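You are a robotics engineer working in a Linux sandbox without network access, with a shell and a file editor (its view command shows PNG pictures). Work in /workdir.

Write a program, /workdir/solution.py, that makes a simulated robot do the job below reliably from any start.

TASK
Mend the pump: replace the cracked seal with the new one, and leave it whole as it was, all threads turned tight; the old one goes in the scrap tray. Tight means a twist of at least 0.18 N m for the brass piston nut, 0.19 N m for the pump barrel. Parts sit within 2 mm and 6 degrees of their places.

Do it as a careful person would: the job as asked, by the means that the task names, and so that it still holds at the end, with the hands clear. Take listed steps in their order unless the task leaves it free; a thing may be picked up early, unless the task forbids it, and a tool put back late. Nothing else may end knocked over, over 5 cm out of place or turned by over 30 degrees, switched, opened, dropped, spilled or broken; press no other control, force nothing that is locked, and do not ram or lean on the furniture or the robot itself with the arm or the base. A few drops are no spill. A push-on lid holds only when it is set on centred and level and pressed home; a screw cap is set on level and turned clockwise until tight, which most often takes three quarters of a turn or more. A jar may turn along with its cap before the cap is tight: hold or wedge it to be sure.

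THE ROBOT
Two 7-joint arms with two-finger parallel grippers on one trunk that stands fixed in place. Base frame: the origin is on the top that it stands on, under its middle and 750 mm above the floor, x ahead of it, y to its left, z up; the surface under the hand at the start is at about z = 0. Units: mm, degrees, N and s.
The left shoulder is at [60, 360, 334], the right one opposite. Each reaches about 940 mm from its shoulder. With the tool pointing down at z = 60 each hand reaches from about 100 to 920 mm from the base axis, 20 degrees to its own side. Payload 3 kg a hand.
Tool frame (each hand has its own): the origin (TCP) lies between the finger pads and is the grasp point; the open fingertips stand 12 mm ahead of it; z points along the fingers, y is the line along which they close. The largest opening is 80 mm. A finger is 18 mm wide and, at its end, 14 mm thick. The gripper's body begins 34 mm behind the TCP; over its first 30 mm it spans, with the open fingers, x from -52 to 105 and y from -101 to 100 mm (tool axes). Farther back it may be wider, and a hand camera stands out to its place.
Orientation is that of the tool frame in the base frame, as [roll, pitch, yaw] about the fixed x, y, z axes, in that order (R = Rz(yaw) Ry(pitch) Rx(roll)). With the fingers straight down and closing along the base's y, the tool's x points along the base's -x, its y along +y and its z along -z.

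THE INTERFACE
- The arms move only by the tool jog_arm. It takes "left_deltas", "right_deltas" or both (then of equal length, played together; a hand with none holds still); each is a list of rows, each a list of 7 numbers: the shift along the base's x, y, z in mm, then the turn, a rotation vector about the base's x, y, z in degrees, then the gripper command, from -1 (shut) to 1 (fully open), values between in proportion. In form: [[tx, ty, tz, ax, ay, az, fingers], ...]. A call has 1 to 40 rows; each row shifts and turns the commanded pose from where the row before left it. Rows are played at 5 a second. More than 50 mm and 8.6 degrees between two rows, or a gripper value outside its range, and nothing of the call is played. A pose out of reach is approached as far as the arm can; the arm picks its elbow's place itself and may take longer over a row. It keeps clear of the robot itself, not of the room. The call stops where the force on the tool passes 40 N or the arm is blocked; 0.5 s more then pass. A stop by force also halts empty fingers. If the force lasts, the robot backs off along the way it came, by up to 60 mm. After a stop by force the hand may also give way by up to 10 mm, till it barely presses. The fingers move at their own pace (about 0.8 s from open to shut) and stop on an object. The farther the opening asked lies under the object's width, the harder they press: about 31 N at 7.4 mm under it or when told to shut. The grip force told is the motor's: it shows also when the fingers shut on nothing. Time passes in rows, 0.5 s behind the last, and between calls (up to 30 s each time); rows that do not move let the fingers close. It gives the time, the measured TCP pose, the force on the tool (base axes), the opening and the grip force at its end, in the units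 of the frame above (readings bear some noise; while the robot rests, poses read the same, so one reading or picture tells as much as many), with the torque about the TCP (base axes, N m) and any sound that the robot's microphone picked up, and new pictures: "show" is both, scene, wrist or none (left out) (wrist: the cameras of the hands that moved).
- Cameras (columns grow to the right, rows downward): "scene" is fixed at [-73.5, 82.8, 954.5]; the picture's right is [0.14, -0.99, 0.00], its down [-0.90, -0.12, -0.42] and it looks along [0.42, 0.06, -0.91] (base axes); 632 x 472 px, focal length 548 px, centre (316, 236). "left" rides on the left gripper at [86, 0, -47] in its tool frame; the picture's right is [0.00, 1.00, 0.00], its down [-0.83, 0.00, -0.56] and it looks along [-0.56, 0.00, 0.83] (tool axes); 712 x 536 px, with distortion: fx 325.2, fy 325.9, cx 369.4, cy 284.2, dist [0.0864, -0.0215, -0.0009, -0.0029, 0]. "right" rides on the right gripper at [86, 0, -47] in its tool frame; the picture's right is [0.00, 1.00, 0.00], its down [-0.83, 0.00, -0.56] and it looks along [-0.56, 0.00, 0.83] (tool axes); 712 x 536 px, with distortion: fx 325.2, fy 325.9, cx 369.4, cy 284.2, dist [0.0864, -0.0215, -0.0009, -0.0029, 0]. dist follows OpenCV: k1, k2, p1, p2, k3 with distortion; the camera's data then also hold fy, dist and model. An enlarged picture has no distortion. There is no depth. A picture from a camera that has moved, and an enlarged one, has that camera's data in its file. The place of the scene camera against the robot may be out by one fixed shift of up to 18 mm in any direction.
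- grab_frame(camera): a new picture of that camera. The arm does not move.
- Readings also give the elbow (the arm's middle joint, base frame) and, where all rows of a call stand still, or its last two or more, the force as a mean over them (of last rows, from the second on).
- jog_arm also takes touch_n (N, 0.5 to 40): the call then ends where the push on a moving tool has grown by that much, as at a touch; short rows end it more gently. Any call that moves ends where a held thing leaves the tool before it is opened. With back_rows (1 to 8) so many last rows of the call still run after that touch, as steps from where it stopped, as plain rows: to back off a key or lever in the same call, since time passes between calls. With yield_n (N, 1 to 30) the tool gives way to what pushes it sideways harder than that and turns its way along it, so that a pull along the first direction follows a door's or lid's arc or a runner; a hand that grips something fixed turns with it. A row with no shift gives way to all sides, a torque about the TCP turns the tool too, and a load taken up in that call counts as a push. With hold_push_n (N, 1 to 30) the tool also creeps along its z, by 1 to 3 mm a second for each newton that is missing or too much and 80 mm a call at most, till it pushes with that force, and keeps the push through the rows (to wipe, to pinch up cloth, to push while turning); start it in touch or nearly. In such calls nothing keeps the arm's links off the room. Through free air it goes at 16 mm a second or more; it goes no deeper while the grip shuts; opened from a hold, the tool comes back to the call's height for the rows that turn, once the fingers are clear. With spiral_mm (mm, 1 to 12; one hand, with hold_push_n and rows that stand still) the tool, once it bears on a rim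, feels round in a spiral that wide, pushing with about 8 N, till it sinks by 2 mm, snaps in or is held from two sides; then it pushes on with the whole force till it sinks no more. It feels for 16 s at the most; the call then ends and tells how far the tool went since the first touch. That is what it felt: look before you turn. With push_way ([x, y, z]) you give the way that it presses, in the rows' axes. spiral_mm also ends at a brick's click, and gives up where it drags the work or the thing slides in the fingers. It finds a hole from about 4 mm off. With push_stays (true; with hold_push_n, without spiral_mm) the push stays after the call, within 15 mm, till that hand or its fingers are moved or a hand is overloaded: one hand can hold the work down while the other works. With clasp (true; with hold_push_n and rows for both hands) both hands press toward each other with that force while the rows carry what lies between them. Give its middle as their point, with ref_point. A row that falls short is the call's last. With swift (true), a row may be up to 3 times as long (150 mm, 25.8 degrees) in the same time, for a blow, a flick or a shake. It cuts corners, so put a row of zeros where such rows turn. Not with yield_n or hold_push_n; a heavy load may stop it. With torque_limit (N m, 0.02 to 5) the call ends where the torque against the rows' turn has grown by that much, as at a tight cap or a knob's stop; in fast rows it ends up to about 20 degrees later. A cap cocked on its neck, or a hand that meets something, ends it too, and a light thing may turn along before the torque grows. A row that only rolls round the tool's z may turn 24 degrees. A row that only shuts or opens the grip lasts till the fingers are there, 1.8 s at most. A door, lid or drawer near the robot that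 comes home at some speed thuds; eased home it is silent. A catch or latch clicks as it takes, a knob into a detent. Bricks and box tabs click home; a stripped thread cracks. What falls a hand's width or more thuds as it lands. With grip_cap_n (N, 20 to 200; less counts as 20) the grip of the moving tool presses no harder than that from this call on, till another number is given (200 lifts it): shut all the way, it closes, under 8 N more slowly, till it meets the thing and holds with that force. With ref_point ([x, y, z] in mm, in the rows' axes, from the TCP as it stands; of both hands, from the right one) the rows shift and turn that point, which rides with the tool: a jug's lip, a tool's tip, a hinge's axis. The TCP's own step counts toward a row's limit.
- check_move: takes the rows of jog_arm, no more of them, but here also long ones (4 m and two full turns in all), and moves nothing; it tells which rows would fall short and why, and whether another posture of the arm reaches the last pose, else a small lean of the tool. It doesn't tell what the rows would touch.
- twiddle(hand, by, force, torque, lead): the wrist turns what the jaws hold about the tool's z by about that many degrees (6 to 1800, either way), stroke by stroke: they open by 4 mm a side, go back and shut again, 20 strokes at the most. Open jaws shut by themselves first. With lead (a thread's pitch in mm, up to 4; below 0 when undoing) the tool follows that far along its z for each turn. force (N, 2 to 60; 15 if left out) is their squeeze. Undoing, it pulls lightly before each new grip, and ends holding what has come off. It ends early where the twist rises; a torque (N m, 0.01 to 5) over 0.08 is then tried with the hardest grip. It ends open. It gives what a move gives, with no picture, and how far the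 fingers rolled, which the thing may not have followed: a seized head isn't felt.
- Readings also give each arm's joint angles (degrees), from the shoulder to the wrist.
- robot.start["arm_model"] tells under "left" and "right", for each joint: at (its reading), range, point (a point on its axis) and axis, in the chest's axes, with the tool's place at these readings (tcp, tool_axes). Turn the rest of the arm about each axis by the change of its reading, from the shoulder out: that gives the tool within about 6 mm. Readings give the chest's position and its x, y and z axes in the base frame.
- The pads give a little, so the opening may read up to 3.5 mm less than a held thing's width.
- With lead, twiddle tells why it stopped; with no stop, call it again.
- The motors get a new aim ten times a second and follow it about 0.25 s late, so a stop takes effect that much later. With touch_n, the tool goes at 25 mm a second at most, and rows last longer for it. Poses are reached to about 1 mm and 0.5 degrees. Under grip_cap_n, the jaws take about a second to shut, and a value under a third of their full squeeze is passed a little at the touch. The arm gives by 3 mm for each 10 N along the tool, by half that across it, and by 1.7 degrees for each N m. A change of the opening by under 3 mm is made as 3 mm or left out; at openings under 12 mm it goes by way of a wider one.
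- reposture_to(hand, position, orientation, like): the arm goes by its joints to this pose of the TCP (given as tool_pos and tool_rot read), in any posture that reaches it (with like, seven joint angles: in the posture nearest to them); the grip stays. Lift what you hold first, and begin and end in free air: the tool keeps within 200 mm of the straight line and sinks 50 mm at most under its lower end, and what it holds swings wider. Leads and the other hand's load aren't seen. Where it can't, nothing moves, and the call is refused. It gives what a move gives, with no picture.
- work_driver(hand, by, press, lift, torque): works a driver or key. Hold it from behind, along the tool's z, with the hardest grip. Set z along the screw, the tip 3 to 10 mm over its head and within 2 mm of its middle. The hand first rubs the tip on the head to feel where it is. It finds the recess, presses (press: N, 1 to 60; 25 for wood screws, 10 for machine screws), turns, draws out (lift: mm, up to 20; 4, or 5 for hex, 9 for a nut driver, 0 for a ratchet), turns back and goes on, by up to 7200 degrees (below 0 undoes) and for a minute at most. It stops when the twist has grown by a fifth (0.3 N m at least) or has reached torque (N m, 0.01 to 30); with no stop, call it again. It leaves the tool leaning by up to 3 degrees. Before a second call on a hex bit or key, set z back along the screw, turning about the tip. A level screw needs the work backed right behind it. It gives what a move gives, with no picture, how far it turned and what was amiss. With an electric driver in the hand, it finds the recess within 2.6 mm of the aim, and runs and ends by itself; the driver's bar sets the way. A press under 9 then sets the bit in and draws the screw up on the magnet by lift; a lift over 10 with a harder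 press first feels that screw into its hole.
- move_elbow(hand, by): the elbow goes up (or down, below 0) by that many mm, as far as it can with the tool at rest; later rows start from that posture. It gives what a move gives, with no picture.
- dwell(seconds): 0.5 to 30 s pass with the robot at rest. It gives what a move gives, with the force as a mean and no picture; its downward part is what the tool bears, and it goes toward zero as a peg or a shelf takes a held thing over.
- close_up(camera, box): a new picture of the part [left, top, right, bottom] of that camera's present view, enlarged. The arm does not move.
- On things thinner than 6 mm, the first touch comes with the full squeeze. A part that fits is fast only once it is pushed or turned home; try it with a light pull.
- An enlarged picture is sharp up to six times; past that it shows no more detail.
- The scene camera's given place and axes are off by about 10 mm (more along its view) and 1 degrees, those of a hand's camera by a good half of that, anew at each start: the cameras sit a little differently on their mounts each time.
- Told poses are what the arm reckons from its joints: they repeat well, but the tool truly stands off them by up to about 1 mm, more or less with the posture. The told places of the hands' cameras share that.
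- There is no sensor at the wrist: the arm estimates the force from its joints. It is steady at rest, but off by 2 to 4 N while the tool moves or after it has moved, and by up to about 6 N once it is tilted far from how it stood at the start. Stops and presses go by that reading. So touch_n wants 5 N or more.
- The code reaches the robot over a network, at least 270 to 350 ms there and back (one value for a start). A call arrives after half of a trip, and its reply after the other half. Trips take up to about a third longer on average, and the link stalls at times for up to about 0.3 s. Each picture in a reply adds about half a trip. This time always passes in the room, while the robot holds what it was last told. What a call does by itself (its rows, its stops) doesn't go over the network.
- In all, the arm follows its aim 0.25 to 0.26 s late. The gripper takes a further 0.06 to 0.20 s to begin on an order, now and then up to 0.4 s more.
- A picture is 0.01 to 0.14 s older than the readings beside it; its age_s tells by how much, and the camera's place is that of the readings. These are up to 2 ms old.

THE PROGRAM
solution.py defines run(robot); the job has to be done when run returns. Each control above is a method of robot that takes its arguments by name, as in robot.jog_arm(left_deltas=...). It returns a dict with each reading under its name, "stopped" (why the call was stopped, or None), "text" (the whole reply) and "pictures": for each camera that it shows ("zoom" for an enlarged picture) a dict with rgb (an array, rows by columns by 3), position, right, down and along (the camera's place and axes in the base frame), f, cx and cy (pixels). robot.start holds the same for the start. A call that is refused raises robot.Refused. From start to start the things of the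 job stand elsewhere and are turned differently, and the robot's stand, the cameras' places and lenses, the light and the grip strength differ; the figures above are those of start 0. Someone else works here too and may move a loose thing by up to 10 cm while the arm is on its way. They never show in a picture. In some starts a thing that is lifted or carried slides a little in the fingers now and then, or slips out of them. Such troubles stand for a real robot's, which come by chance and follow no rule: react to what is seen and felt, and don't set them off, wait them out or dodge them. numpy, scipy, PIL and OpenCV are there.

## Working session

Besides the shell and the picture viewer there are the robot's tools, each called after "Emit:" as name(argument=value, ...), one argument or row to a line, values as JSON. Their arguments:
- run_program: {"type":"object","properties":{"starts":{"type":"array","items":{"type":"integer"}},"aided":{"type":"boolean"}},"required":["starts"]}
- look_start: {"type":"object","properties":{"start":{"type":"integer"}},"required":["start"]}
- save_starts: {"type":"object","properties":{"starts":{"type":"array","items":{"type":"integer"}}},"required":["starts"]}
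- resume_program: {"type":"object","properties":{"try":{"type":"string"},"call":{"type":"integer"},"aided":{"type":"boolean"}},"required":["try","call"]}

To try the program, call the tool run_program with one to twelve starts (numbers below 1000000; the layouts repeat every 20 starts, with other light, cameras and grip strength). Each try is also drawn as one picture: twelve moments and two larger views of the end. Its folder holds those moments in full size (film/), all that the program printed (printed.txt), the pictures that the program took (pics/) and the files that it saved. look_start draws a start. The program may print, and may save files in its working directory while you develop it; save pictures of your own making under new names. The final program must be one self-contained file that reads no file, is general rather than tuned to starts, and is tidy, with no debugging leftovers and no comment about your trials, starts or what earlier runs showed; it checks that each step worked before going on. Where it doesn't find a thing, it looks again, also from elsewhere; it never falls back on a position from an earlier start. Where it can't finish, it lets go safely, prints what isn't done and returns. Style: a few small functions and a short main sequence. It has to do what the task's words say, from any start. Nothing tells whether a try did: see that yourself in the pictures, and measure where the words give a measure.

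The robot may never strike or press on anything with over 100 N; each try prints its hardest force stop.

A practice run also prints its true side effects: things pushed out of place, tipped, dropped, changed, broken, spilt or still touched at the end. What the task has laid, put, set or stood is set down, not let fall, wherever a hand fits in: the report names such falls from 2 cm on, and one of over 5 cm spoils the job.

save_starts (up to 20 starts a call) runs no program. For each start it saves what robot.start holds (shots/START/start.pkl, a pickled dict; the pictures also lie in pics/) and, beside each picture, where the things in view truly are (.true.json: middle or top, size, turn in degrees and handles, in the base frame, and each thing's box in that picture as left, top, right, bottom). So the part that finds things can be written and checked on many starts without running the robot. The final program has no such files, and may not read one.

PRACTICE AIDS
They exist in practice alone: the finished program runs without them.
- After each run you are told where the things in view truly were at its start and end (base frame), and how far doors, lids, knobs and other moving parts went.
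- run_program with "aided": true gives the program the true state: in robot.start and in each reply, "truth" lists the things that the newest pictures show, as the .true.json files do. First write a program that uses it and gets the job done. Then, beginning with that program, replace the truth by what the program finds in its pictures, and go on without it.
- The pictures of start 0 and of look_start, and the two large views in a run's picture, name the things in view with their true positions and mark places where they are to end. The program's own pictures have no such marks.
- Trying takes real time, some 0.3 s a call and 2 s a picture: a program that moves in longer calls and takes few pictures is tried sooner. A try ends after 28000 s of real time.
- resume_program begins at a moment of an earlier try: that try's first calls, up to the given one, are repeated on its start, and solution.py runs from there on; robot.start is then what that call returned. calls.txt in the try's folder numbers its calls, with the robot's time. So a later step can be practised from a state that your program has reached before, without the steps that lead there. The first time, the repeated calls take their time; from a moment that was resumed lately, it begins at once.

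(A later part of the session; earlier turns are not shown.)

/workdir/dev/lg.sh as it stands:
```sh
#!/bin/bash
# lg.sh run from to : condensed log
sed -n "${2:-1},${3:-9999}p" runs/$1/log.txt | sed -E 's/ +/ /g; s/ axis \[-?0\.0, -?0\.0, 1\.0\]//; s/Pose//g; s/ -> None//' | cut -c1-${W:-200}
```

```bash
cd /workdir && W=230 dev/lg.sh 035_start127 | grep -v " fit " | cut -c1-225 | head -120
```

```text
 0.0 #0 ==== STEP 0 survey ()
 0.0 #0 calibrate (left)
 6.2 #2 reposture [ 33 -68 -42 145 -39 95 -79] [329.9, 520.1, 399.5] 
 6.2 #2 parked left [329.9 520.1 399.5] [ 33 -68 -42 145 -39 95 -79] [-136.9 554.9 507. ]
 12.1 #4 reposture [ 33 -68 -42 145 -39 95 -80] [330.4, -519.7, 399.8] 
 12.1 #4 parked right [ 330.4 -519.7 399.8] [ 33 -68 -42 145 -39 95 -80] [-137. -554.9 507. ]
 36.5 #17 calibrate (right)
 40.1 #18 parked left [329.9 520.1 399.7] [ 50 -83 -45 143 -48 109 -67] [-94.1 631.1 432.3]
 65.0 #29 look_for_tray () -> True | at ([ 290.3 -200.8 399.1] 90 -0) w 80.0 0.0 q [ 93 -72 -37 150 -35 96 -15] F [-1. 0.6 -0.4]
 65.0 #31 feel_axis ()
 65.0 #31 take_stand (barrel)
 65.0 #53 way_to (Hold(barrel [ 0. 0. 87.] 0.0) [354.5 110.3 30. ] ..) -> way3 to ([354.5 110.3 117. ] 87 0) | at ([ 290.3 -200.8 399.1] 90 -0) w 80.0 0.0 q [ 93 -72 -37 150 -35 96 -15] F [-1. 0.6 -0.4]
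 88.6 #57 take_stand -> (-13.02 238.98) | at ([355.6 109.6 116.4] 87 -0) w 64.8 0.0 q [164 -93 -90 120 -93 92 16] F [0.1 0.6 0.2]
 90.6 #58 >> right hand out of reach, approached as far as the arm can: row 5 (row 5: joint 1 at its end (1 is at the shoulder); short by 2.0 mm and 4.0 degrees)
 90.6 #58 PRINT Once more: the arm fell short
 90.6 #58 recover ()
 98.4 #62 look_for_tray () -> True | at ([357.2 108.4 163.9] 10 -0) w 64.0 0.0 q [163 -81 -89 120 -82 86 93] F [ 0.5 0.6 -0.3]
 98.4 #63 locate (new seal)
 102.1 #66 feel_axis ()
 102.1 #66 take_stand (barrel)
 102.1 #88 way_to (Hold(barrel [ 0. 0. 87.] 0.0) [354.5 110.3 30. ] ..) -> way3 to ([354.5 110.3 117. ] -4 0) | at ([245.7 -23.7 169.9] -1 -0) w 64.0 0.0 q [141 -77 -83 152 -78 82 113] F [ 1.1 -0.3 0.7]
 119.1 #92 >> right hand out of reach, approached as far as the arm can: row 3 (row 3: joint 1 at its end (1 is at the shoulder); short by 4.0 mm and 0.0 degrees)
 121.7 #93 take_stand -> (-13.02 238.98) | at ([357.5 109. 117.9] -5 -0) w 64.0 0.0 q [164 -90 -91 120 -91 89 108] F [ 0.5 -0.1 0.7]
 124.8 #94 stroke (barrel -13.02 -13.02) | at ([357.3 109.4 117.6] -13 -0) w 50.4 25.7 q [164 -90 -91 120 -91 89 117] F [0.5 1.8 0.5]
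 128.3 #95 stroke (barrel 70.98 70.98) | at ([355. 109.8 117.4] 71 0) w 50.8 25.9 q [164 -89 -92 120 -90 88 32] F [-5.7 4. 1.5]
 132.2 #96 stroke (barrel 154.98 154.98) | at ([357.3 109.1 117.5] 155 -0) w 50.8 26.0 q [164 -93 -90 120 -92 91 -52] F [0.5 1.4 0.5]
 135.7 #97 stroke (barrel 238.98 238.98) | at ([355.2 110.2 117.1] 239 0) w 50.4 25.8 q [ 164 -91 -91 120 -91 90 -135] F [-5.1 4.8 -0.4]
 140.8 #99 fix [(array([ 2.7, -4.1, 1.9, -0.1, -0.1, -0. ]), array([353.8, 110. , 30. ])), (array([ 2.9, -5.9, 6.1, -0.2, -0. , 0. ]), array([355.1, 110. , 30. ]))] main right
 140.8 #99 PRINT Done: find the pump, the tray and the new seal
 140.8 #99 ==== STEP 1 take_off (barrel)
 140.8 #99 locate (barrel)
 142.9 #102 unscrew (barrel)
 142.9 #102 take_stand (barrel)
 142.9 #142 checks failed: {'joint at its end ( is at the shoulder': 36, 'joint at its end ( is at the shoulder': 2}
 142.9 #142 PRINT Once more: there is no room to turn the hand
 142.9 #142 recover ()
 163.4 #145 locate (barrel)
 165.4 #148 unscrew (barrel)
 165.4 #148 take_stand (barrel)
 165.4 #175 checks failed: {'joint at its end ( is at the shoulder': 8, 'joint at its end ( is at the shoulder': 2}
 165.4 #175 way_to (Hold(barrel [ 0. 0. 87.] 0.0) [355.1 110. 30. ] ..) -> way3 to ([355.1 110. 117. ] 87 0) | at ([354.3 110.4 170.3] 230 0) w 79.2 0.1 q [ 164 -78 -90 120 -79 84 -127] F [ 0.9 1.2 -1.1]
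 189.3 #179 take_stand -> (-0.09 82.91) | at ([356.5 109. 116.6] 87 -0) w 65.6 0.0 q [164 -92 -90 120 -92 91 17] F [-0.1 0.7 0.3]
 193.6 #180 stroke (barrel -0.09 82.91) | at ([355.3 111. 116.6] 83 -0) w 51.2 25.9 q [164 -93 -90 120 -93 92 21] F [ 0.6 8. -1.1]
 197.7 #183 >> right hand out of reach, approached as far as the arm can: row 2 (row 2: joint 1 at its end (1 is at the shoulder); short by 2.0 mm and 21.0 degrees)
 197.7 #183 PRINT Once more: the arm fell short
 197.7 #183 recover ()
 202.9 #186 >> right hand out of reach, approached as far as the arm can: row 3 (row 3: joint 1, 2 at its end (1 is at the shoulder); short by 4.0 mm and 0.0 degrees)
 206.1 #187 locate (barrel)
 208.3 #190 unscrew (barrel)
 208.3 #190 take_stand (barrel)
 208.3 #221 checks failed: {'joint at its end ( is at the shoulder': 16, 'joint at its end ( is at the shoulder': 2}
 208.3 #221 way_to (Hold(barrel [ 0. 0. 87.] 0.0) [355.1 110. 30. ] ..) -> way3 to ([355.1 110. 117. ] 100 0) | at ([354.4 110.1 170.4] 74 -0) w 64.8 0.2 q [164 -81 -89 120 -81 86 29] F [ 0.1 0.2 -1.2]
 229.5 #225 take_stand -> (103.91 238.91) | at ([356.5 109.1 116.4] 100 -0) w 64.8 0.1 q [164 -93 -90 120 -92 91 4] F [1.1 0.5 0.7]
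 233.5 #226 stroke (barrel 103.91 238.91) | at ([355.5 111.3 117.1] 240 0) w 51.2 25.4 q [ 164 -93 -90 119 -93 92 -136] F [-1. 7. -0.9]
 237.6 #229 >> right hand out of reach, approached as far as the arm can: row 2 (row 2: joint 1 at its end (1 is at the shoulder); short by 2.0 mm and 23.0 degrees)
 237.6 #229 PRINT Once more: the arm fell short
 237.6 #229 recover ()
 242.6 #232 >> right hand out of reach, approached as far as the arm can: row 3 (row 3: joint 1, 2 at its end (1 is at the shoulder); short by 4.0 mm and 0.0 degrees)
 245.8 #233 locate (barrel)
 248.0 #236 unscrew (barrel)
 248.0 #236 take_stand (barrel)
 248.0 #272 checks failed: {'joint at its end ( is at the shoulder': 28, 'joint at its end ( is at the shoulder': 2}
 248.0 #272 PRINT Once more: there is no room to turn the hand
 248.0 #272 recover ()
 266.5 #275 locate (barrel)
 268.4 #278 unscrew (barrel)
 268.4 #278 take_stand (barrel)
 268.4 #316 checks failed: {'joint at its end ( is at the shoulder': 32, 'joint at its end ( is at the shoulder': 2}
 268.4 #316 PRINT Once more: there is no room to turn the hand
 268.4 #316 recover ()
 287.9 #319 locate (barrel)
 289.9 #322 unscrew (barrel)
 289.9 #322 take_stand (barrel)
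 289.9 #345 checks failed: {'joint at its end ( is at the shoulder': 2}
 289.9 #345 way_to (Hold(barrel [ 0. 0. 87.] 0.0) [355.1 110. 30. ] ..) -> way3 to ([355.1 110. 117. ] 230 0) | at ([354.4 110.4 170. ] 230 0) w 79.2 0.1 q [ 164 -76 -90 120 -79 83 -128] F [ 0.9 0.5 -0.2]
 306.5 #349 >> right hand out of reach, approached as far as the arm can: row 1 (row 1: joint 1 at its end (1 is at the shoulder); short by 4.0 mm and 0.0 degrees)
 309.5 #350 take_stand -> (-0.09 238.91) | at ([357. 109.1 117.1] 230 0) w 64.8 0.1 q [ 164 -93 -90 120 -93 92 -126] F [1.3 0.6 0.4]
 316.1 #351 stroke (barrel -0.09 238.91) | at ([354.2 108.1 117.1] 239 -0) w 50.8 26.3 q [ 164 -93 -90 120 -93 92 -135] F [-8.6 -6.5 1.5]
 325.7 #354 stroke (barrel -0.09 238.91) | at ([354.4 108.6 117.4] 239 0) w 50.4 25.6 q [ 164 -93 -90 120 -93 92 -135] F [-6.3 -2.8 2.7]
 335.5 #357 stroke (barrel -0.09 238.91) | at ([354.1 108.5 117.7] 239 0) w 51.2 25.5 q [ 164 -93 -90 120 -93 92 -135] F [-5.8 -3.6 2.5]
 345.0 #360 stroke (barrel -0.09 238.91) | at ([355.8 109.6 117.3] 239 0) w 50.0 24.7 q [ 164 -93 -90 120 -93 91 -136] F [-2.5 1.5 2.4]
 346.3 #361 lift (Hold(barrel [ 0. 0. 81.8] 0.0))
 353.5 #363 free_spot (Hold(barrel [ 0. 0. 81.8] 0.0) (right))
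 353.5 #405 checks failed: {'joint at its end ( is at the shoulder': 42}
 353.5 #405 way_to (Hold(barrel [ 0. 0. 81.8] 0.0) [243. 204. 0.]) | at ([357.6 109.1 212.7] 239 0) w 50.0 24.8 q [ 163 -79 -84 118 -78 89 -137] F [ 0.1 1.3 -4.1]
 353.5 #489 checks failed: {'joint at its end ( is at the shoulder': 84}
 353.5 #489 way_to (Hold(barrel [ 0. 0. 81.8] 0.0) [210. 129. 0.]) | at ([357.6 109.1 212.7] 239 0) w 50.0 24.8 q [ 163 -79 -84 118 -78 89 -137] F [ 0.1 1.3 -4.1]
 353.5 #573 checks failed: {'joint at its end ( is at the shoulder': 84}
 353.5 #573 way_to (Hold(barrel [ 0. 0. 81.8] 0.0) [219. 168. 0.]) | at ([357.6 109.1 212.7] 239 0) w 50.0 24.8 q [ 163 -79 -84 118 -78 89 -137] F [ 0.1 1.3 -4.1]
 353.5 #657 checks failed: {'joint at its end ( is at the shoulder': 84}
 353.5 #657 way_to (Hold(barrel [ 0. 0. 81.8] 0.0) [174. 147. 0.]) | at ([357.6 109.1 212.7] 239 0) w 50.0 24.8 q [ 163 -79 -84 118 -78 89 -137] F [ 0.1 1.3 -4.1]
 353.5 #658 way_to (Hold(barrel [ 0. 0. 81.8] 0.0) [177. 105. 0.]) -> way3 to ([177. 105. 81.8] 235 0) | at ([357.6 109.1 212.7] 239 0) w 50.0 24.8 q [ 163 -79 -84 118 -78 89 -137] F [ 0.1 1.3 -4.1]
 353.5 #658 free_spot -> [177. 105. 0.] | at ([357.6 109.1 212.7] 239 0) w 50.0 24.8 q [ 163 -79 -84 118 -78 89 -137] F [ 0.1 1.3 -4.1]
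 353.5 #658 set_down ([177. 105. 0.])
 353.5 #659 way_to (Hold(barrel [ 0. 0. 81.8] 0.0) [177. 105. 0.] None) -> way3 to ([177. 105. 81.8] 235 0) | at ([357.6 109.1 212.7] 239 0) w 50.0 24.8 q [ 163 -79 -84 118 -78 89 -137] F [ 0.1 1.3 -4.1]
 454.2 #661 check_hold () | at ([176.9 105. 209.3] 235 -0) w 50.0 24.7 q [ 163 -16 -87 139 -24 45 -142] F [ 0.7 -0.4 -2.5]
 454.2 #661 lower ([177. 105. 0.] 6.00)
 460.9 #664 bear_down ([177. 105. 0.]) -> -0.14 | at ([177.4 105.9 82.2] 235 0) w 50.0 25.1 q [ 125 25 -44 139 38 28 -186] F [ 0.8 -1.3 2.3]
 460.9 #664 lower -> -0.14 | at ([177.4 105.9 82.2] 235 0) w 50.0 25.1 q [ 125 25 -44 139 38 28 -186] F [ 0.8 -1.3 2.3]
 460.9 #664 let_go ([177. 105. 0.])
 465.5 #666 PRINT Done: take off the barrel
 465.5 #666 ==== STEP 2 take_off (nut)
 465.5 #666 locate (nut)
 468.1 #669 unscrew (nut)
 468.1 #669 take_stand (nut)
 468.1 #691 way_to (Hold(nut [ 0. 0. 25.] 0.0) [355.1 110. 90. ] ..) -> way3 to ([355.1 110. 115. ] 230 0) | at ([354.9 110.3 169.8] 230 0) w 64.8 0.1 q [ 112 25 -55 125 30 44 -193] F [ 0.4 0.5 -0.6]
 486.5 #695 take_stand -> (-13.09 238.91) | at ([355.2 110.4 115.8] 230 -0) w 48.0 0.0 q [ 106 31 -48 124 36 40 -196] F [ 0.4 0.5 -0.3]
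 493.3 #696 stroke (nut -13.09 238.91) | at ([354.5 109.8 116.4] 239 -0) w 23.6 26.1 q [ 92 25 -33 125 23 36 -197] F [-2.2 -1.6 0.6]
 502.8 #699 stroke (nut -13.09 238.91) | at ([354.3 109.3 116.9] 239 -0) w 23.6 25.8 q [ 92 25 -33 126 23 36 -197] F [-2.1 -2.8 2. ]
 512.9 #702 stroke (nut -13.09 238.91) | at ([354.8 109.4 116.9] 239 -0) w 23.6 26.4 q [ 91 25 -33 126 23 36 -197] F [-3.1 -1.2 2.4]
 523.0 #705 stroke (nut -13.09 238.91) | at ([354.8 109.9 116.2] 239 -0) w 23.6 25.6 q [ 91 25 -33 125 23 36 -197] F [-2.9 -0.6 0.5]
 533.4 #708 stroke (nut -13.09 238.91) | at ([354.5 109.6 116.9] 240 -0) w 23.6 26.1 q [ 91 25 -33 125 22 36 -197] F [-1.9 -1.8 2.2]
 543.5 #711 stroke (nut -13.09 238.91) | at ([354.8 110.1 116.8] 239 -0) w 23.6 26.4 q [ 91 25 -32 125 22 36 -196] F [-3.4 -3.2 2.8]
 553.7 #714 stroke (nut -13.09 238.91) | at ([354.4 109.4 116.9] 239 -0) w 23.6 26.5 q [ 91 24 -32 126 22 36 -196] F [-4.1 -2.4 1.7]
 563.4 #717 stroke (nut -13.09 238.91) | at ([354.4 109.4 116.5] 239 -0) w 23.6 25.7 q [ 91 25 -32 125 22 36 -196] F [-2.5 0.1 -0.5]
 570.3 #720 >> stopped in row 13 (right hand): the force on the tool passed its limit at 40 N (the readings are from after the stop); the commanded pose is now the measured one
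 570.3 #720 :: stopped in row 13 (right hand): the force on the tool passed [355.5 110.1 115.6] [ 1. 0.4 -0.7] [0.0, 0.1, 0.13] [124 51 -68 122 61 55 33]
 570.3 #720 PRINT Once more: stopped in row 13 (right hand): the force on the tool passed its limit at 40 N (the readings are from after the stop); the commanded pose is now the measured one
 570.3 #720 recover ()
 576.4 #723 locate (nut)
```

View /workdir/runs/035_start127/film.png

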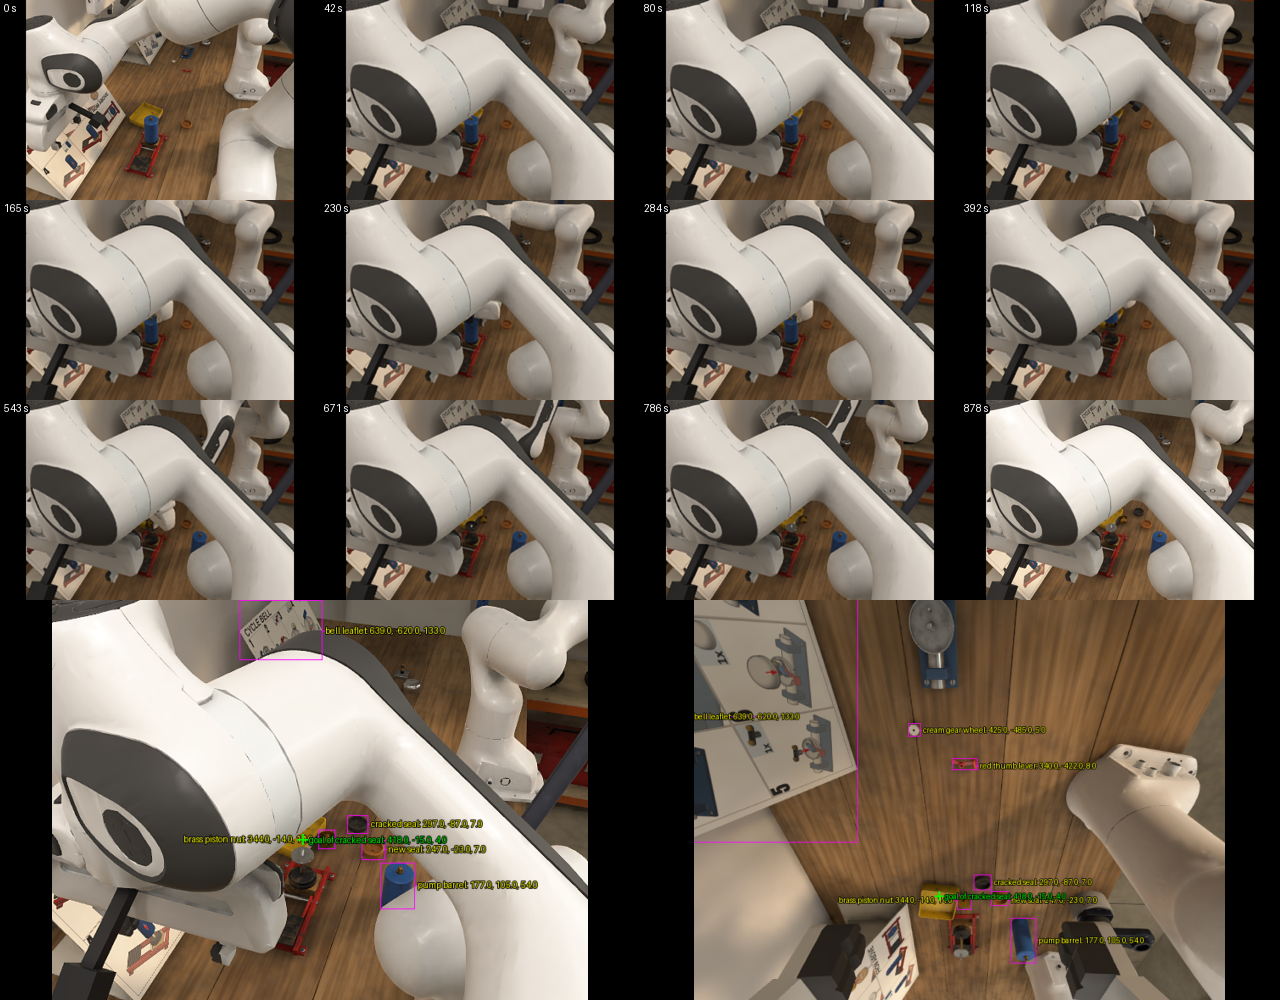

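```bash
cd /workdir && W=230 dev/lg.sh 035_start127 | grep -v " fit .*q0.[0-5]" | awk '$1>570' | grep -v "stroke (nut\|way_to\|checks failed" | cut -c1-225 | head -70; for r in 035_start120 035_start121 035_start123 035_start128 035_start130 035_start138 030_start117 030_start119 030_start115 030_start105; do echo $r $(grep -E "look_for_tray|take_stand ->|take_stand  ->" runs/$r/log.txt | grep -oE "q \[[^]]*\]" | awk '{gsub(/[][q]/,""); printf "(%s %s %s) ", $1,$2,$3}'); done
```

```text
 570.3 #720 >> stopped in row 13 (right hand): the force on the tool passed its limit at 40 N (the readings are from after the stop); the commanded pose is now the measured one
 570.3 #720 :: stopped in row 13 (right hand): the force on the tool passed [355.5 110.1 115.6] [ 1. 0.4 -0.7] [0.0, 0.1, 0.13] [124 51 -68 122 61 55 33]
 570.3 #720 PRINT Once more: stopped in row 13 (right hand): the force on the tool passed its limit at 40 N (the readings are from after the stop); the commanded pose is now the measured one
 570.3 #720 recover ()
 576.4 #723 locate (nut)
 578.4 #726 fit nut guess [355.4 111. 90.9] Seen([353.1 110.4 96.5] q0.84) err [-1.9 0.4 1.5] tilt 0 yaw 59.0
 578.4 #726 unscrew (nut)
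 578.4 #726 take_stand (nut)
 596.7 #752 take_stand -> (-13.09 238.91) | at ([355.2 110. 115.3] -4 -0) w 47.6 0.2 q [123 49 -67 122 60 54 24] F [-0.3 0.8 -1. ]
 603.2 #754 lift (Hold(nut [ 0. 0. 19.9] 0.0))
 606.0 #756 free_spot (Hold(nut [ 0. 0. 19.9] 0.0) (right))
 606.0 #757 free_spot -> [312. -81. 0.] | at ([354.5 110.1 132.5] 239 0) w 24.0 25.9 q [ 91 22 -32 126 20 37 -194] F [ 1.1 -0.8 -1.6]
 606.0 #757 set_down ([312. -81. 0.])
 608.9 #759 >> heard: thud | stopped in row 5 (right hand): the held thing left the tool; the commanded pose is now the measured one
 608.9 #759 :: stopped in row 5 (right hand): the held thing left the tool; [329. -5.5 150.2] [ 0.4 0.3 -0.7] [-0.1, 0.07, 0.1] [ 96 2 -42 148 3 30 -160]
 608.9 #759 PRINT Once more: stopped in row 5 (right hand): the held thing left the tool; the commanded pose is now the measured one
 608.9 #759 recover ()
 613.2 #762 locate (nut)
 687.2 #809 fit nut guess [331.3 -15.5 17.2] Seen([348.5 -25.1 17.2] axis [-0.38, 0.9, -0.21] q0.70) err [-0.4 0.6 0.5] tilt 102 yaw -166.0
 687.2 #809 PRINT Done: take off the nut
 687.2 #809 ==== STEP 3 scrap (cracked seal)
 687.2 #809 locate (cracked seal)
 693.1 #812 fit cracked seal guess [354.5 110.3 87. ] Seen([354.5 110.2 87.2] q0.75) err [-0.5 0.2 0.2] tilt 0 yaw -90.0
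 693.1 #812 take (cracked seal [423.4 -20.1 4. ])
 693.1 #812 take_standing (cracked seal [423.4 -20.1 4. ] True)
 693.1 #814 pick (Hold(cracked seal [ 0. 0. 14.5] 0.0))
 698.6 #818 fit cracked seal guess [354.5 110.2 87.2] Seen([354.6 110.4 87. ] q0.77) err [-0.4 0.4 -0. ] tilt 0 yaw -90.0
 703.7 #820 lift (Hold(cracked seal [ 0. 0. 14.5] 0.0))
 710.7 #826 fit cracked seal guess [423.1 -20.3 136. ] Seen([423.5 -20. 135.6] q0.84) err [ 0.4 0. -0.4] tilt 0 yaw -66.0
 710.7 #826 check_hold () | at ([423.1 -20.3 150.5] 20 -0) w 44.0 25.7 q [ 66 10 -22 138 7 33 18] F [-0.1 -0.4 -1.1]
 710.7 #827 look_for_tray () -> True | at ([423.1 -20.3 150.5] 20 -0) w 44.0 25.7 q [ 66 10 -22 138 7 33 18] F [-0.1 -0.4 -1.1]
 710.7 #827 set_down ([405. -9.6 4. ])
 714.6 #830 fit cracked seal guess [405.3 -9.6 135. ] Seen([405.5 -9. 135. ] axis [-0.01, -0.0, 1.0] q0.76) err [ 0.4 1. -1. ] tilt 0 yaw -37.0
 714.6 #830 check_hold () | at ([405. -9.9 149.9] 49 -0) w 44.0 25.3 q [ 64 8 -18 139 5 33 -7] F [ 1.9 -1. -1.3]
 714.6 #830 lower ([405. -9.6 4. ] 10.00)
 718.3 #832 :: stopped in row 2 (right hand): the force on the tool changed [405. -9.2 37.8] [ 0.6 -0.2 4.8] [-0.04, 0.14, 0.13] [ 59 26 -11 137 18 18 -17]
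 719.7 #833 :: stopped in row 3 (right hand): the force on the tool changed [404.8 -8.5 37.8] [0.9 0.8 5. ] [-0.08, 0.21, 0.05] [ 60 26 -12 137 17 19 -16]
 719.7 #833 bear_down ([405. -9.6 4. ]) -> 18.86 | at ([404.8 -8.5 37.8] 49 0) w 44.0 25.7 q [ 60 26 -12 137 17 19 -16] F [0.9 0.8 5. ]
 719.7 #833 lower -> 18.86 | at ([404.8 -8.5 37.8] 49 0) w 44.0 25.7 q [ 60 26 -12 137 17 19 -16] F [0.9 0.8 5. ]
 719.7 #833 PRINT Once more: something is in the way of the cracked seal
 719.7 #833 recover ()
 728.3 #835 take (cracked seal [405. -9.6 4. ])
 730.8 #839 fit cracked seal guess [405.6 -9.2 135.6] Seen([405.2 -9.4 135.2] q0.76) err [ 0.2 0.6 -0.8] tilt 0 yaw -37.0
 730.8 #839 check_hold () | at ([405. -10. 150.5] 48 0) w 44.0 26.4 q [ 64 8 -18 139 5 33 -7] F [ 2.1 1.4 -1.8]
 730.8 #840 look_for_tray () -> True | at ([405. -10. 150.5] 48 0) w 44.0 26.4 q [ 64 8 -18 139 5 33 -7] F [ 2.1 1.4 -1.8]
 730.8 #840 set_down ([405.1 -8.2 4. ])
 734.5 #843 fit cracked seal guess [404.9 -8.4 134.8] Seen([404.5 -8.1 134.9] axis [-0.01, 0.0, 1.0] q0.74) err [ 0.5 1. -1.1] tilt 1 yaw -25.0
 734.5 #843 check_hold () | at ([404.5 -8.9 150.1] 61 -0) w 44.0 25.6 q [ 63 8 -17 139 4 33 -18] F [1.4 0. 0.1]
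 734.5 #843 lower ([405.1 -8.2 4. ] 10.00)
 737.2 #844 >> stopped in row 4 (right hand): the force on the tool passed its limit at 40 N (the readings are from after the stop); the commanded pose is now the measured one
 737.2 #844 :: stopped in row 4 (right hand): the force on the tool passed [403.9 -8.9 38.1] [0.1 0. 2.8] [-0.01, 0.34, 0.09] [ 59 26 -12 136 16 20 -27]
 737.2 #844 PRINT Once more: stopped in row 4 (right hand): the force on the tool passed its limit at 40 N (the readings are from after the stop); the commanded pose is now the measured one
 737.2 #844 recover ()
 745.8 #846 take (cracked seal [405.1 -8.2 4. ])
 748.3 #850 fit cracked seal guess [405.2 -8.5 135.3] Seen([405.1 -8.3 135.4] q0.74) err [ 0.1 0.7 -0.6] tilt 0 yaw -24.0
 748.3 #850 check_hold () | at ([404.9 -9.1 150.5] 61 0) w 44.0 26.2 q [ 63 9 -17 139 5 33 -20] F [ 0.1 0.8 -1.5]
 748.3 #851 look_for_tray () -> True | at ([404.9 -9.1 150.5] 61 0) w 44.0 26.2 q [ 63 9 -17 139 5 33 -20] F [ 0.1 0.8 -1.5]
 748.3 #851 set_down ([404. -7.9 4. ])
 751.9 #854 fit cracked seal guess [404. -7.5 134.3] Seen([403.8 -7.9 134.6] axis [-0.01, -0.0, 1.0] q0.75) err [-0.3 0.1 -0.4] tilt 1 yaw -24.0
 751.9 #854 check_hold () | at ([403.5 -8.3 149.4] 62 -0) w 44.0 25.6 q [ 63 8 -17 139 4 32 -19] F [ 0.2 0.1 -0.5]
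 751.9 #854 lower ([404. -7.9 4. ] 10.00)
 754.5 #855 >> stopped in row 4 (right hand): the force on the tool passed its limit at 40 N (the readings are from after the stop); the commanded pose is now the measured one
 754.5 #855 :: stopped in row 4 (right hand): the force on the tool passed [404.1 -8. 38. ] [-0.7 -0.9 4.2] [-0.07, -0.02, 0.15] [ 60 26 -12 136 16 20 -28]
 754.5 #855 PRINT Once more: stopped in row 4 (right hand): the force on the tool passed its limit at 40 N (the readings are from after the stop); the commanded pose is now the measured one
 754.5 #855 recover ()
 762.9 #857 take (cracked seal [404. -7.9 4. ])
 765.5 #861 fit cracked seal guess [404. -7.2 134.8] Seen([403.4 -7. 134.8] axis [0.01, 0.0, 1.0] q0.76) err [-0.6 1. -0.2] tilt 0 yaw -24.0
 765.5 #861 check_hold () | at ([403.9 -7.6 149.6] 62 0) w 44.0 25.8 q [ 63 9 -17 139 5 33 -20] F [ 1.2 0.6 -1.2]
 765.5 #862 look_for_tray () -> True | at ([403.9 -7.6 149.6] 62 0) w 44.0 25.8 q [ 63 9 -17 139 5 33 -20] F [ 1.2 0.6 -1.2]
 765.5 #862 set_down ([403.7 -7.8 4. ])
035_start120 (93 -71 -37) (86 25 -20) (60 23 4) (58 24 7) (42 -1 2) (43 -4 1) (50 24 15) (34 27 31)
035_start121 (93 -71 -37) (83 23 -24) (56 21 1) (56 21 2) (47 -2 -8) (50 -6 -12) (54 21 4) (44 21 14)
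035_start123 (93 -72 -37) (83 23 -24) (56 21 2) (57 21 1) (43 -10 18) (37 -15 26) (42 22 16) (41 21 16)
035_start128 (94 -72 -37) (83 23 -25) (59 21 -1) (55 21 3) (38 -1 0) (39 -5 -2) (58 21 0) (52 21 6)
035_start130 (88 -68 -35) (114 20 -51) (89 14 -28) (87 14 -26) (76 -19 -45) (79 -25 -48) (98 16 -36) (97 15 -35)
035_start138 (92 -71 -37) (83 23 -24) (57 21 1) (54 21 4) (42 0 -4) (44 -4 -6) (53 21 5) (53 20 5)
030_start117 (71 -59 -26) (87 24 -29) (62 21 -4) (58 21 0) (58 -6 -22) (60 -10 -26) (81 23 -23) (71 21 -13)
030_start119 (72 -60 -26) (90 24 -32) (65 21 -7) (59 21 -1) (58 -6 -6) (60 -9 -7) (81 23 -22) (60 21 -2)
030_start115 (65 -57 -22) (79 22 -20) (52 20 5) (52 21 6) (40 6 3) (43 3 0) (55 21 3) (87 24 -28)
030_start105 (77 -62 -29) (103 18 -34) (78 15 -10) (77 15 -9) (45 -1 6) (46 -6 6) (54 16 13) (52 15 15)
```

```bash
cd /workdir && W=230 dev/lg.sh 035_start134 | awk '/STEP 4/{f=1} f' | grep -v "checks failed" | cut -c1-225 | head -48
```

```text
 387.2 #228 ==== STEP 4 put_on (new seal)
 387.2 #228 locate (new seal)
 411.1 #287 fit new seal guess [ 22.4 -211.1 0. ] Seen([ 21. -210.7 0. ] q0.98) err [-0. 2.3 0. ] tilt 0 yaw 24.0
 411.1 #287 take (new seal [155.3 -39.8 87. ])
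 411.1 #287 take_standing (new seal [155.3 -39.8 87. ] False)
 411.1 #371 way_to (Hold(new seal [ 0. 0. 14.5] 0.0) [ 21. -210.7 0. ]) | at ([339.8 165.5 399.6] -129 0) w 59.1 0.1 q [ 10 -43 20 145 14 76 -107] F [-0.8 -0.9 -0.6]
 444.6 #373 reposture [ 9 -53 -29 147 -23 83 -96] [329.2, 520.1, 400.6] 
 446.4 #374 reposture [ 33 -68 -42 145 -38 95 -79] [329.5, 519.8, 400.3] 
 446.4 #374 parked left [329.5 519.8 400.3] [ 33 -68 -42 145 -38 95 -79] [-138.1 552.9 508.2]
 449.6 #459 way_to (Hold(new seal [ 0. 0. 14.5] 0.0) [ 21. -210.7 0. ]) | at ([ 289.5 -199.8 399.4] 90 0) w 80.1 0.0 q [ 67 -58 -23 152 -20 84 -34] F [ 0.3 -0.1 -0.7]
 449.6 #543 way_to (Hold(new seal [ 0. 0. 14.5] 0.0) [ 21. -210.7 0. ]) | at ([ 289.5 -199.8 399.4] 90 0) w 80.1 0.0 q [ 67 -58 -23 152 -20 84 -34] F [ 0.3 -0.1 -0.7]
 508.8 #544 parked right [ 330.6 -519.4 399.8] [ 47 -80 -45 143 -46 106 -70] [-103.9 -617.8 448.9]
 511.3 #629 way_to (Hold(new seal [ 0. 0. 14.5] 0.0) [ 21. -210.7 0. ]) | at ([289.8 199.9 400.7] -90 0) w 59.1 0.1 q [ 50 -53 -11 152 -9 81 -45] F [-0.8 0.3 0.1]
 511.3 #713 way_to (Hold(new seal [-5.6 0. 15.5] 20.0) [ 21. -210.7 0. ]) | at ([289.8 199.9 400.7] -90 0) w 59.1 0.1 q [ 50 -53 -11 152 -9 81 -45] F [-0.8 0.3 0.1]
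 511.3 #715 way_to (Hold(new seal [-10.3 0. 14.7] 35.0) [ 21. -210.7 0. ]) -> way3 to ([ 21. -210.7 18. ] -253 35) | at ([289.8 199.9 400.7] -90 0) w 59.1 0.1 q [ 50 -53 -11 152 -9 81 -45] F [-0.8 0.3 0.1]
 511.3 #715 pick (Hold(new seal [-10.3 0. 14.7] 35.0))
 511.3 #717 way_to (Hold(new seal [-10.3 0. 14.7] 35.0) [ 21. -210.7 0. ] None) -> way3 to ([ 21. -210.7 18. ] -253 35) | at ([289.8 199.9 400.7] -90 0) w 59.1 0.1 q [ 50 -53 -11 152 -9 81 -45] F [-0.8 0.3 0.1]
 577.4 #720 fit new seal guess [ 21. -210.7 0. ] Seen([ 21.1 -213. 0.3] q0.95) err [0.1 0. 0.3] tilt 0 yaw 24.0
 582.5 #722 lift (Hold(new seal [-10.3 0. 14.7] 35.0))
 585.8 #724 free_spot (Hold(new seal [-10.3 0. 14.7] 35.0) (left right))
 585.8 #724 way_to (Hold(new seal [-10.3 0. 14.7] 35.0) [264. -63. 0.]) | at ([ 20.4 -212.7 30.1] -253 35) w 43.8 24.5 q [ 80 36 11 120 -122 17 -47] F [ 0.5 -0.7 0.5]
 585.8 #724 way_to (Hold(new seal [-10.3 0. 14.7] 35.0) [ 258. -105. 0.]) | at ([ 20.4 -212.7 30.1] -253 35) w 43.8 24.5 q [ 80 36 11 120 -122 17 -47] F [ 0.5 -0.7 0.5]
 585.8 #724 way_to (Hold(new seal [-10.3 0. 14.7] 35.0) [264. -21. 0.]) | at ([ 20.4 -212.7 30.1] -253 35) w 43.8 24.5 q [ 80 36 11 120 -122 17 -47] F [ 0.5 -0.7 0.5]
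 585.8 #725 way_to (Hold(new seal [-10.3 0. 14.7] 35.0) [378. 222. 0.]) -> way3 to ([378. 222. 18.] -208 35) | at ([ 20.4 -212.7 30.1] -253 35) w 43.8 24.5 q [ 80 36 11 120 -122 17 -47] F [ 0.5 -0.7 0.5]
 585.8 #725 free_spot -> [378. 222. 0.] | at ([ 20.4 -212.7 30.1] -253 35) w 43.8 24.5 q [ 80 36 11 120 -122 17 -47] F [ 0.5 -0.7 0.5]
 585.8 #725 set_down ([378. 222. 0.])
 585.8 #726 way_to (Hold(new seal [-10.3 0. 14.7] 35.0) [378. 222. 0.] None) -> way3 to ([378. 222. 18.] -208 35) | at ([ 20.4 -212.7 30.1] -253 35) w 43.8 24.5 q [ 80 36 11 120 -122 17 -47] F [ 0.5 -0.7 0.5]
 592.8 #728 fit new seal guess [378.1 222.4 131.4] Seen([379.7 221.2 129.8] axis [-0.06, 0.02, 1.0] q0.91) err [ 0.3 -0.7 -0.3] tilt 3 yaw 72.0
 592.8 #728 check_hold () | at ([378.1 222.4 149.4] -208 35) w 43.5 23.9 q [ 70 -14 -57 159 -164 5 -34] F [-0.6 0.2 2.1]
 592.8 #728 lower ([378. 222. 0.] 6.00)
 599.4 #731 :: stopped in row 5 (left hand): the force on the tool changed [377.7 221.9 19.8] [1. 0.1 0.8] [0.03, 0.02, -0.04] [ 127 -38 -126 156 -160 29 -61]
 599.4 #731 bear_down ([378. 222. 0.]) -> 0.07 | at ([377.7 221.9 19.8] -208 32) w 43.5 24.1 q [ 127 -38 -126 156 -160 29 -61] F [1. 0.1 0.8]
 599.4 #731 lower -> 0.07 | at ([377.7 221.9 19.8] -208 32) w 43.5 24.1 q [ 127 -38 -126 156 -160 29 -61] F [1. 0.1 0.8]
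 599.4 #731 let_go ([378. 222. 0.])
 603.4 #733 take_standing (new seal [155.3 -39.8 87. ] False)
 603.4 #735 way_to (Hold(new seal [ 0. 0. 14.5] 0.0) [378. 222. 0.]) | at ([376.7 221.6 44.2] -208 32) w 58.5 0.1 q [ 123 -33 -121 158 -158 25 -60] F [ 3.3 0.5 -0.4]
 608.0 #736 >> left hand out of reach, approached as far as the arm can: row 7 (row 7: joint 5, 6 at its end (1 is at the shoulder); short by 25.0 mm and 4.0 degrees)
 608.0 #736 PRINT Once more: the arm fell short
 608.0 #736 recover ()
 612.1 #739 locate (new seal)
 632.5 #796 >> left hand out of reach, approached as far as the arm can: row 3 (row 3: joint 5, 6 at its end (1 is at the shoulder); short by 35.0 mm and 5.0 degrees)
 632.5 #796 PRINT Once more: the arm fell short
 632.5 #796 recover ()
 636.4 #799 locate (new seal)
 656.9 #856 >> left hand out of reach, approached as far as the arm can: row 3 (row 3: joint 5, 6 at its end (1 is at the shoulder); short by 35.0 mm and 5.0 degrees)
 656.9 #856 PRINT Once more: the arm fell short
 656.9 #856 recover ()
 660.6 #859 locate (new seal)
```

```bash
cd /workdir && W=230 dev/lg.sh 035_start132 | awk '/STEP 4/{f=1} f' | cut -c1-225 | head -52; echo; W=230 dev/lg.sh 030_start112 | awk '/STEP 4/{f=1} /STEP 5/{f=0} f' | grep -E "way_to|checks|pick" | cut -c1-225 | head -12
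```

```text
 374.6 #215 ==== STEP 4 put_on (new seal)
 374.6 #215 locate (new seal)
 379.6 #219 checks failed: {"the arm would meet the robot's body": 1}
 379.6 #219 fit new seal guess [89. 41. 0.] Seen([89.1 42.3 0. ] q0.47) err [-0.9 0.3 0. ] tilt 0 yaw -62.0
 379.6 #220 fit new seal guess [154.3 110.1 87. ] Seen([161.5 122.8 73. ] q0.22) err [71.5 80.8 73. ] tilt 0 yaw -62.0
 379.6 #222 fit new seal guess [100.6 43.9 0. ] Seen([89.1 42.3 0. ] q0.46) err [-0.9 0.3 0. ] tilt 0 yaw -62.0
 379.6 #222 fit new seal guess [100.6 43.9 14. ] Seen([89.2 42. 14. ] axis [0.0, 0.0, -1.0] q0.33) err [-0.8 -0. 0. ] tilt 0 yaw -62.0
 379.6 #222 fit new seal guess [90.4 38.1 22.2] Seen([85.8 29.8 22.2] axis [0.97, 0.25, 0.0] q0.32) err [ 2.6 -10.4 15.2] tilt 0 yaw -62.0
 379.6 #223 fit new seal guess [140.8 87.3 0. ] Seen([141.5 76.1 0. ] q0.22) err [51.5 34.1 0. ] tilt 0 yaw -62.0
 379.6 #223 fit new seal guess [140.8 87.3 14. ] Seen([136.8 79.2 14. ] axis [0.0, 0.0, -1.0] q0.23) err [46.8 37.2 0. ] tilt 0 yaw -62.0
 379.6 #223 fit new seal guess [127.7 78.5 22.2] Seen([142.6 73.7 22.2] axis [-0.1, -0.99, 0.0] q0.30) err [51.9 24.8 15.2] tilt 0 yaw -62.0
 379.6 #223 fit new seal guess [141.2 59.8 22.2] Seen([155.6 56. 22.2] axis [0.18, 0.98, -0.0] q0.17) err [66.8 20.9 15.2] tilt 0 yaw -62.0
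 379.6 #224 fit new seal guess [154.3 110.1 95. ] Seen([157.4 115.3 68.1] axis [-0.01, -0.02, 1.0] q0.34) err [67.3 73.2 68.1] tilt 0 yaw -62.0
 379.6 #225 fit new seal guess [97.7 38.7 13.5] Seen([89.2 42.6 -0.6] axis [0.0, -0.01, 1.0] q0.45) err [-0.7 0.6 -0.6] tilt 0 yaw -62.0
 379.6 #225 fit new seal guess [97.7 38.7 27.5] Seen([88. 40.3 8.5] axis [0.23, 0.33, -0.91] q0.47) err [-0.4 0.6 -4.9] tilt 0 yaw -62.0
 379.6 #225 fit new seal guess [87.5 32.9 35.7] Seen([81.4 27.8 49.5] axis [1.0, -0.06, -0.07] q0.45) err [ -1.6 -14.6 42. ] tilt 0 yaw -62.0
 379.6 #226 fit new seal guess [135.4 79.5 13.5] Seen([151.8 99.8 -42.8] axis [0.16, -0.19, 0.97] q0.30) err [ 63. 56.5 -43.1] tilt 0 yaw -62.0
 379.6 #226 fit new seal guess [135.4 79.5 27.5] Seen([139.8 91. 34.2] axis [0.07, -0.09, -0.99] q0.28) err [50.3 48.4 20.3] tilt 0 yaw -62.0
 379.6 #226 fit new seal guess [122.4 70.8 35.7] Seen([141.6 72.3 25.2] axis [-0.13, -0.99, -0.06] q0.34) err [50.7 23.3 17.8] tilt 0 yaw -62.0
 379.6 #226 fit new seal guess [139.7 58.4 24.4] Seen([147. 58.9 20.1] axis [0.17, 0.98, 0.09] q0.21) err [58.2 23.8 13.8] tilt 0 yaw -62.0
 410.6 #229 fit new seal guess [89. 41. 0.] Seen([89.4 42.2 0. ] q0.99) err [-0.6 0.2 0. ] tilt 0 yaw -62.0
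 410.6 #229 take_standing (new seal [89.4 42.2 0. ] False)
 410.6 #253 checks failed: {"the arm would meet the robot's body": 24}
 410.6 #253 way_to (Hold(new seal [ 0. 0. 14.5] 0.0) [89.4 42.2 0. ]) | at ([ 88.4 40.9 169.5] 180 -0) w 58.9 0.0 q [ 86 -8 0 156 0 32 -94] F [ 0.9 0.2 -0.2]
 426.8 #254 parked right [ 329.9 -519.3 400.3] [ 21 -60 -37 146 -31 88 -88] [-146.2 -494. 550. ]
 429.2 #257 checks failed: {"the arm would meet the robot's body": 1}
 429.2 #257 way_to (Hold(new seal [ 0. 0. 14.5] 0.0) [89.4 42.2 0. ]) -> way3 to ([89.4 42.2 14.5] -166 0) | at ([289.9 199.3 399.7] -90 1) w 80.0 0.1 q [ 66 -57 -22 151 -19 85 -34] F [ 0.3 1.5 -1.3]
 429.2 #259 checks failed: {"the arm would meet the robot's body": 1}
 429.2 #259 way_to (Hold(new seal [ 0. 0. 14.5] 0.0) [89.4 42.2 0. ]) -> way3 to ([89.4 42.2 14.5] -166 0) | at ([289.9 199.3 399.7] -90 1) w 80.0 0.1 q [ 66 -57 -22 151 -19 85 -34] F [ 0.3 1.5 -1.3]
 429.2 #259 pick (Hold(new seal [ 0. 0. 14.5] 0.0))
 429.2 #261 checks failed: {"the arm would meet the robot's body": 1}
 429.2 #261 way_to (Hold(new seal [ 0. 0. 14.5] 0.0) [89.4 42.2 0. ] None) -> way3 to ([89.4 42.2 14.5] -166 0) | at ([289.9 199.3 399.7] -90 1) w 80.0 0.1 q [ 66 -57 -22 151 -19 85 -34] F [ 0.3 1.5 -1.3]
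 438.4 #264 fit new seal guess [89.4 42.2 0. ] Seen([89.9 41.1 0.3] q0.93) err [-0.1 -0.9 0.3] tilt 0 yaw -62.0
 442.9 #266 >> stopped in row 8 (left hand): the arm was blocked (arm near the robot's body); the commanded pose is now the measured one
 442.9 #266 :: stopped in row 8 (left hand): the arm was blocked (arm near [90.4 41. 30.7] [ 0. -0.2 -0.6] [0.02, 0.08, -0.14] [ 99 14 -4 165 37 1 -108]
 444.2 #267 >> stopped in row 3 (left hand): the arm was blocked (arm near the robot's body); the commanded pose is now the measured one
 444.2 #267 :: stopped in row 3 (left hand): the arm was blocked (arm near [90.2 41.2 27.6] [ 1. 0.2 -1.6] [-0.05, 0.13, -0.14] [ 97 15 -3 165 38 1 -109]
 445.4 #268 >> stopped in row 2 (left hand): the arm was blocked (arm near the robot's body); the commanded pose is now the measured one
 445.4 #268 :: stopped in row 2 (left hand): the arm was blocked (arm near [90.1 41.2 27. ] [-0.2 1.4 -1.2] [-0.15, 0.12, -0.04] [ 97 15 -2 165 38 0 -109]
 446.6 #269 >> stopped in row 2 (left hand): the arm was blocked (arm near the robot's body); the commanded pose is now the measured one
 446.6 #269 :: stopped in row 2 (left hand): the arm was blocked (arm near [90. 41. 26.3] [ 0.2 0.3 -1.9] [-0.19, 0.12, -0.12] [ 97 15 -2 165 38 0 -109]
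 446.6 #269 recover ()
 457.8 #272 locate (new seal)
 460.0 #275 fit new seal guess [89.9 41.1 0.3] Seen([89.9 41.2 0.3] q1.00) err [-0.1 -0.8 0.3] tilt 0 yaw -62.0
 460.0 #275 take (new seal [154.3 110.1 87. ])
 460.0 #275 take_standing (new seal [154.3 110.1 87. ] False)
 466.3 #276 parked left [329.6 520.5 399.4] [ 41 -75 -45 144 -43 102 -74] [-119. 594.9 473. ]
 468.7 #293 checks failed: {"the arm would meet the robot's body": 16}
 468.7 #293 way_to (Hold(new seal [ 0. 0. 14.5] 0.0) [89.9 41.2 0.3]) | at ([ 289.7 -199.6 399.6] 90 0) w 58.9 0.0 q [ 37 -52 -2 152 -2 80 -54] F [0.7 0.9 1.1]
 478.4 #294 parked right [ 330.3 -520.4 400.5] [ 20 -59 -36 146 -30 87 -89] [-145. -488. 554.2]
 480.8 #303 checks failed: {'joint at its end ( is at the shoulder': 2, "the arm would meet the robot's body": 6}
 480.8 #303 way_to (Hold(new seal [ 0. 0. 14.5] 0.0) [89.9 41.2 0.3]) | at ([290.2 197.8 400.4] -90 1) w 73.0 0.1 q [ 60 -55 -18 152 -16 83 -38] F [ 0.3 1.2 -1.3]

 360.9 #215 checks failed: {"the arm would meet the robot's body": 1}
 389.3 #265 checks failed: {"the arm would meet the robot's body": 40}
 389.3 #265 way_to (Hold(new seal [ 0. 0. 14.5] 0.0) [90. 42.3 0. ]) | at ([ 89.1 38.5 170.4] 180 0) w 58.9 0.0 q [ 80 -8 6 156 1 32 -95] F [-0.5 1. -0.5]
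 411.7 #269 checks failed: {"the arm would meet the robot's body": 1}
 411.7 #269 way_to (Hold(new seal [ 0. 0. 14.5] 0.0) [90. 42.3 0. ]) -> way3 to ([90. 42.3 14.5] -166 0) | at ([289.7 199.5 399.7] -90 0) w 80.0 0.1 q [ 53 -54 -13 152 -11 82 -43] F [1.9 2.4 0. ]
 411.7 #270 way_to (Hold(new seal [ 0. 0. 14.5] 0.0) [154.7 110. 87. ]) -> way3 to ([154.7 110. 101.5] -85 0) | at ([289.7 199.5 399.7] -90 0) w 80.0 0.1 q [ 53 -54 -13 152 -11 82 -43] F [1.9 2.4 0. ]
 411.7 #270 pick (Hold(new seal [ 0. 0. 14.5] 0.0))
 411.7 #272 checks failed: {"the arm would meet the robot's body": 1}
 411.7 #272 way_to (Hold(new seal [ 0. 0. 14.5] 0.0) [90. 42.3 0. ] None) -> way3 to ([90. 42.3 14.5] -166 0) | at ([289.7 199.5 399.7] -90 0) w 80.0 0.1 q [ 53 -54 -13 152 -11 82 -43] F [1.9 2.4 0. ]
 428.8 #280 way_to (Hold(new seal [ 0. 0. 14.5] 0.0) [154.7 110. 87. ]) -> way3 to ([154.7 110. 101.5] -163 0) | at ([91. 42.6 26.5] -165 -0) w 43.7 26.0 q [ 85 14 2 167 10 -2 -88] F [0.4 0.6 0.4]
 428.8 #281 way_to (Hold(new seal [ 0. 0. 14.5] 0.0) [155. 110.1 87. ] None) -> way3 to ([155. 110.1 101.5] -163 0) | at ([91. 42.6 26.5] -165 -0) w 43.7 26.0 q [ 85 14 2 167 10 -2 -88] F [0.4 0.6 0.4]
```

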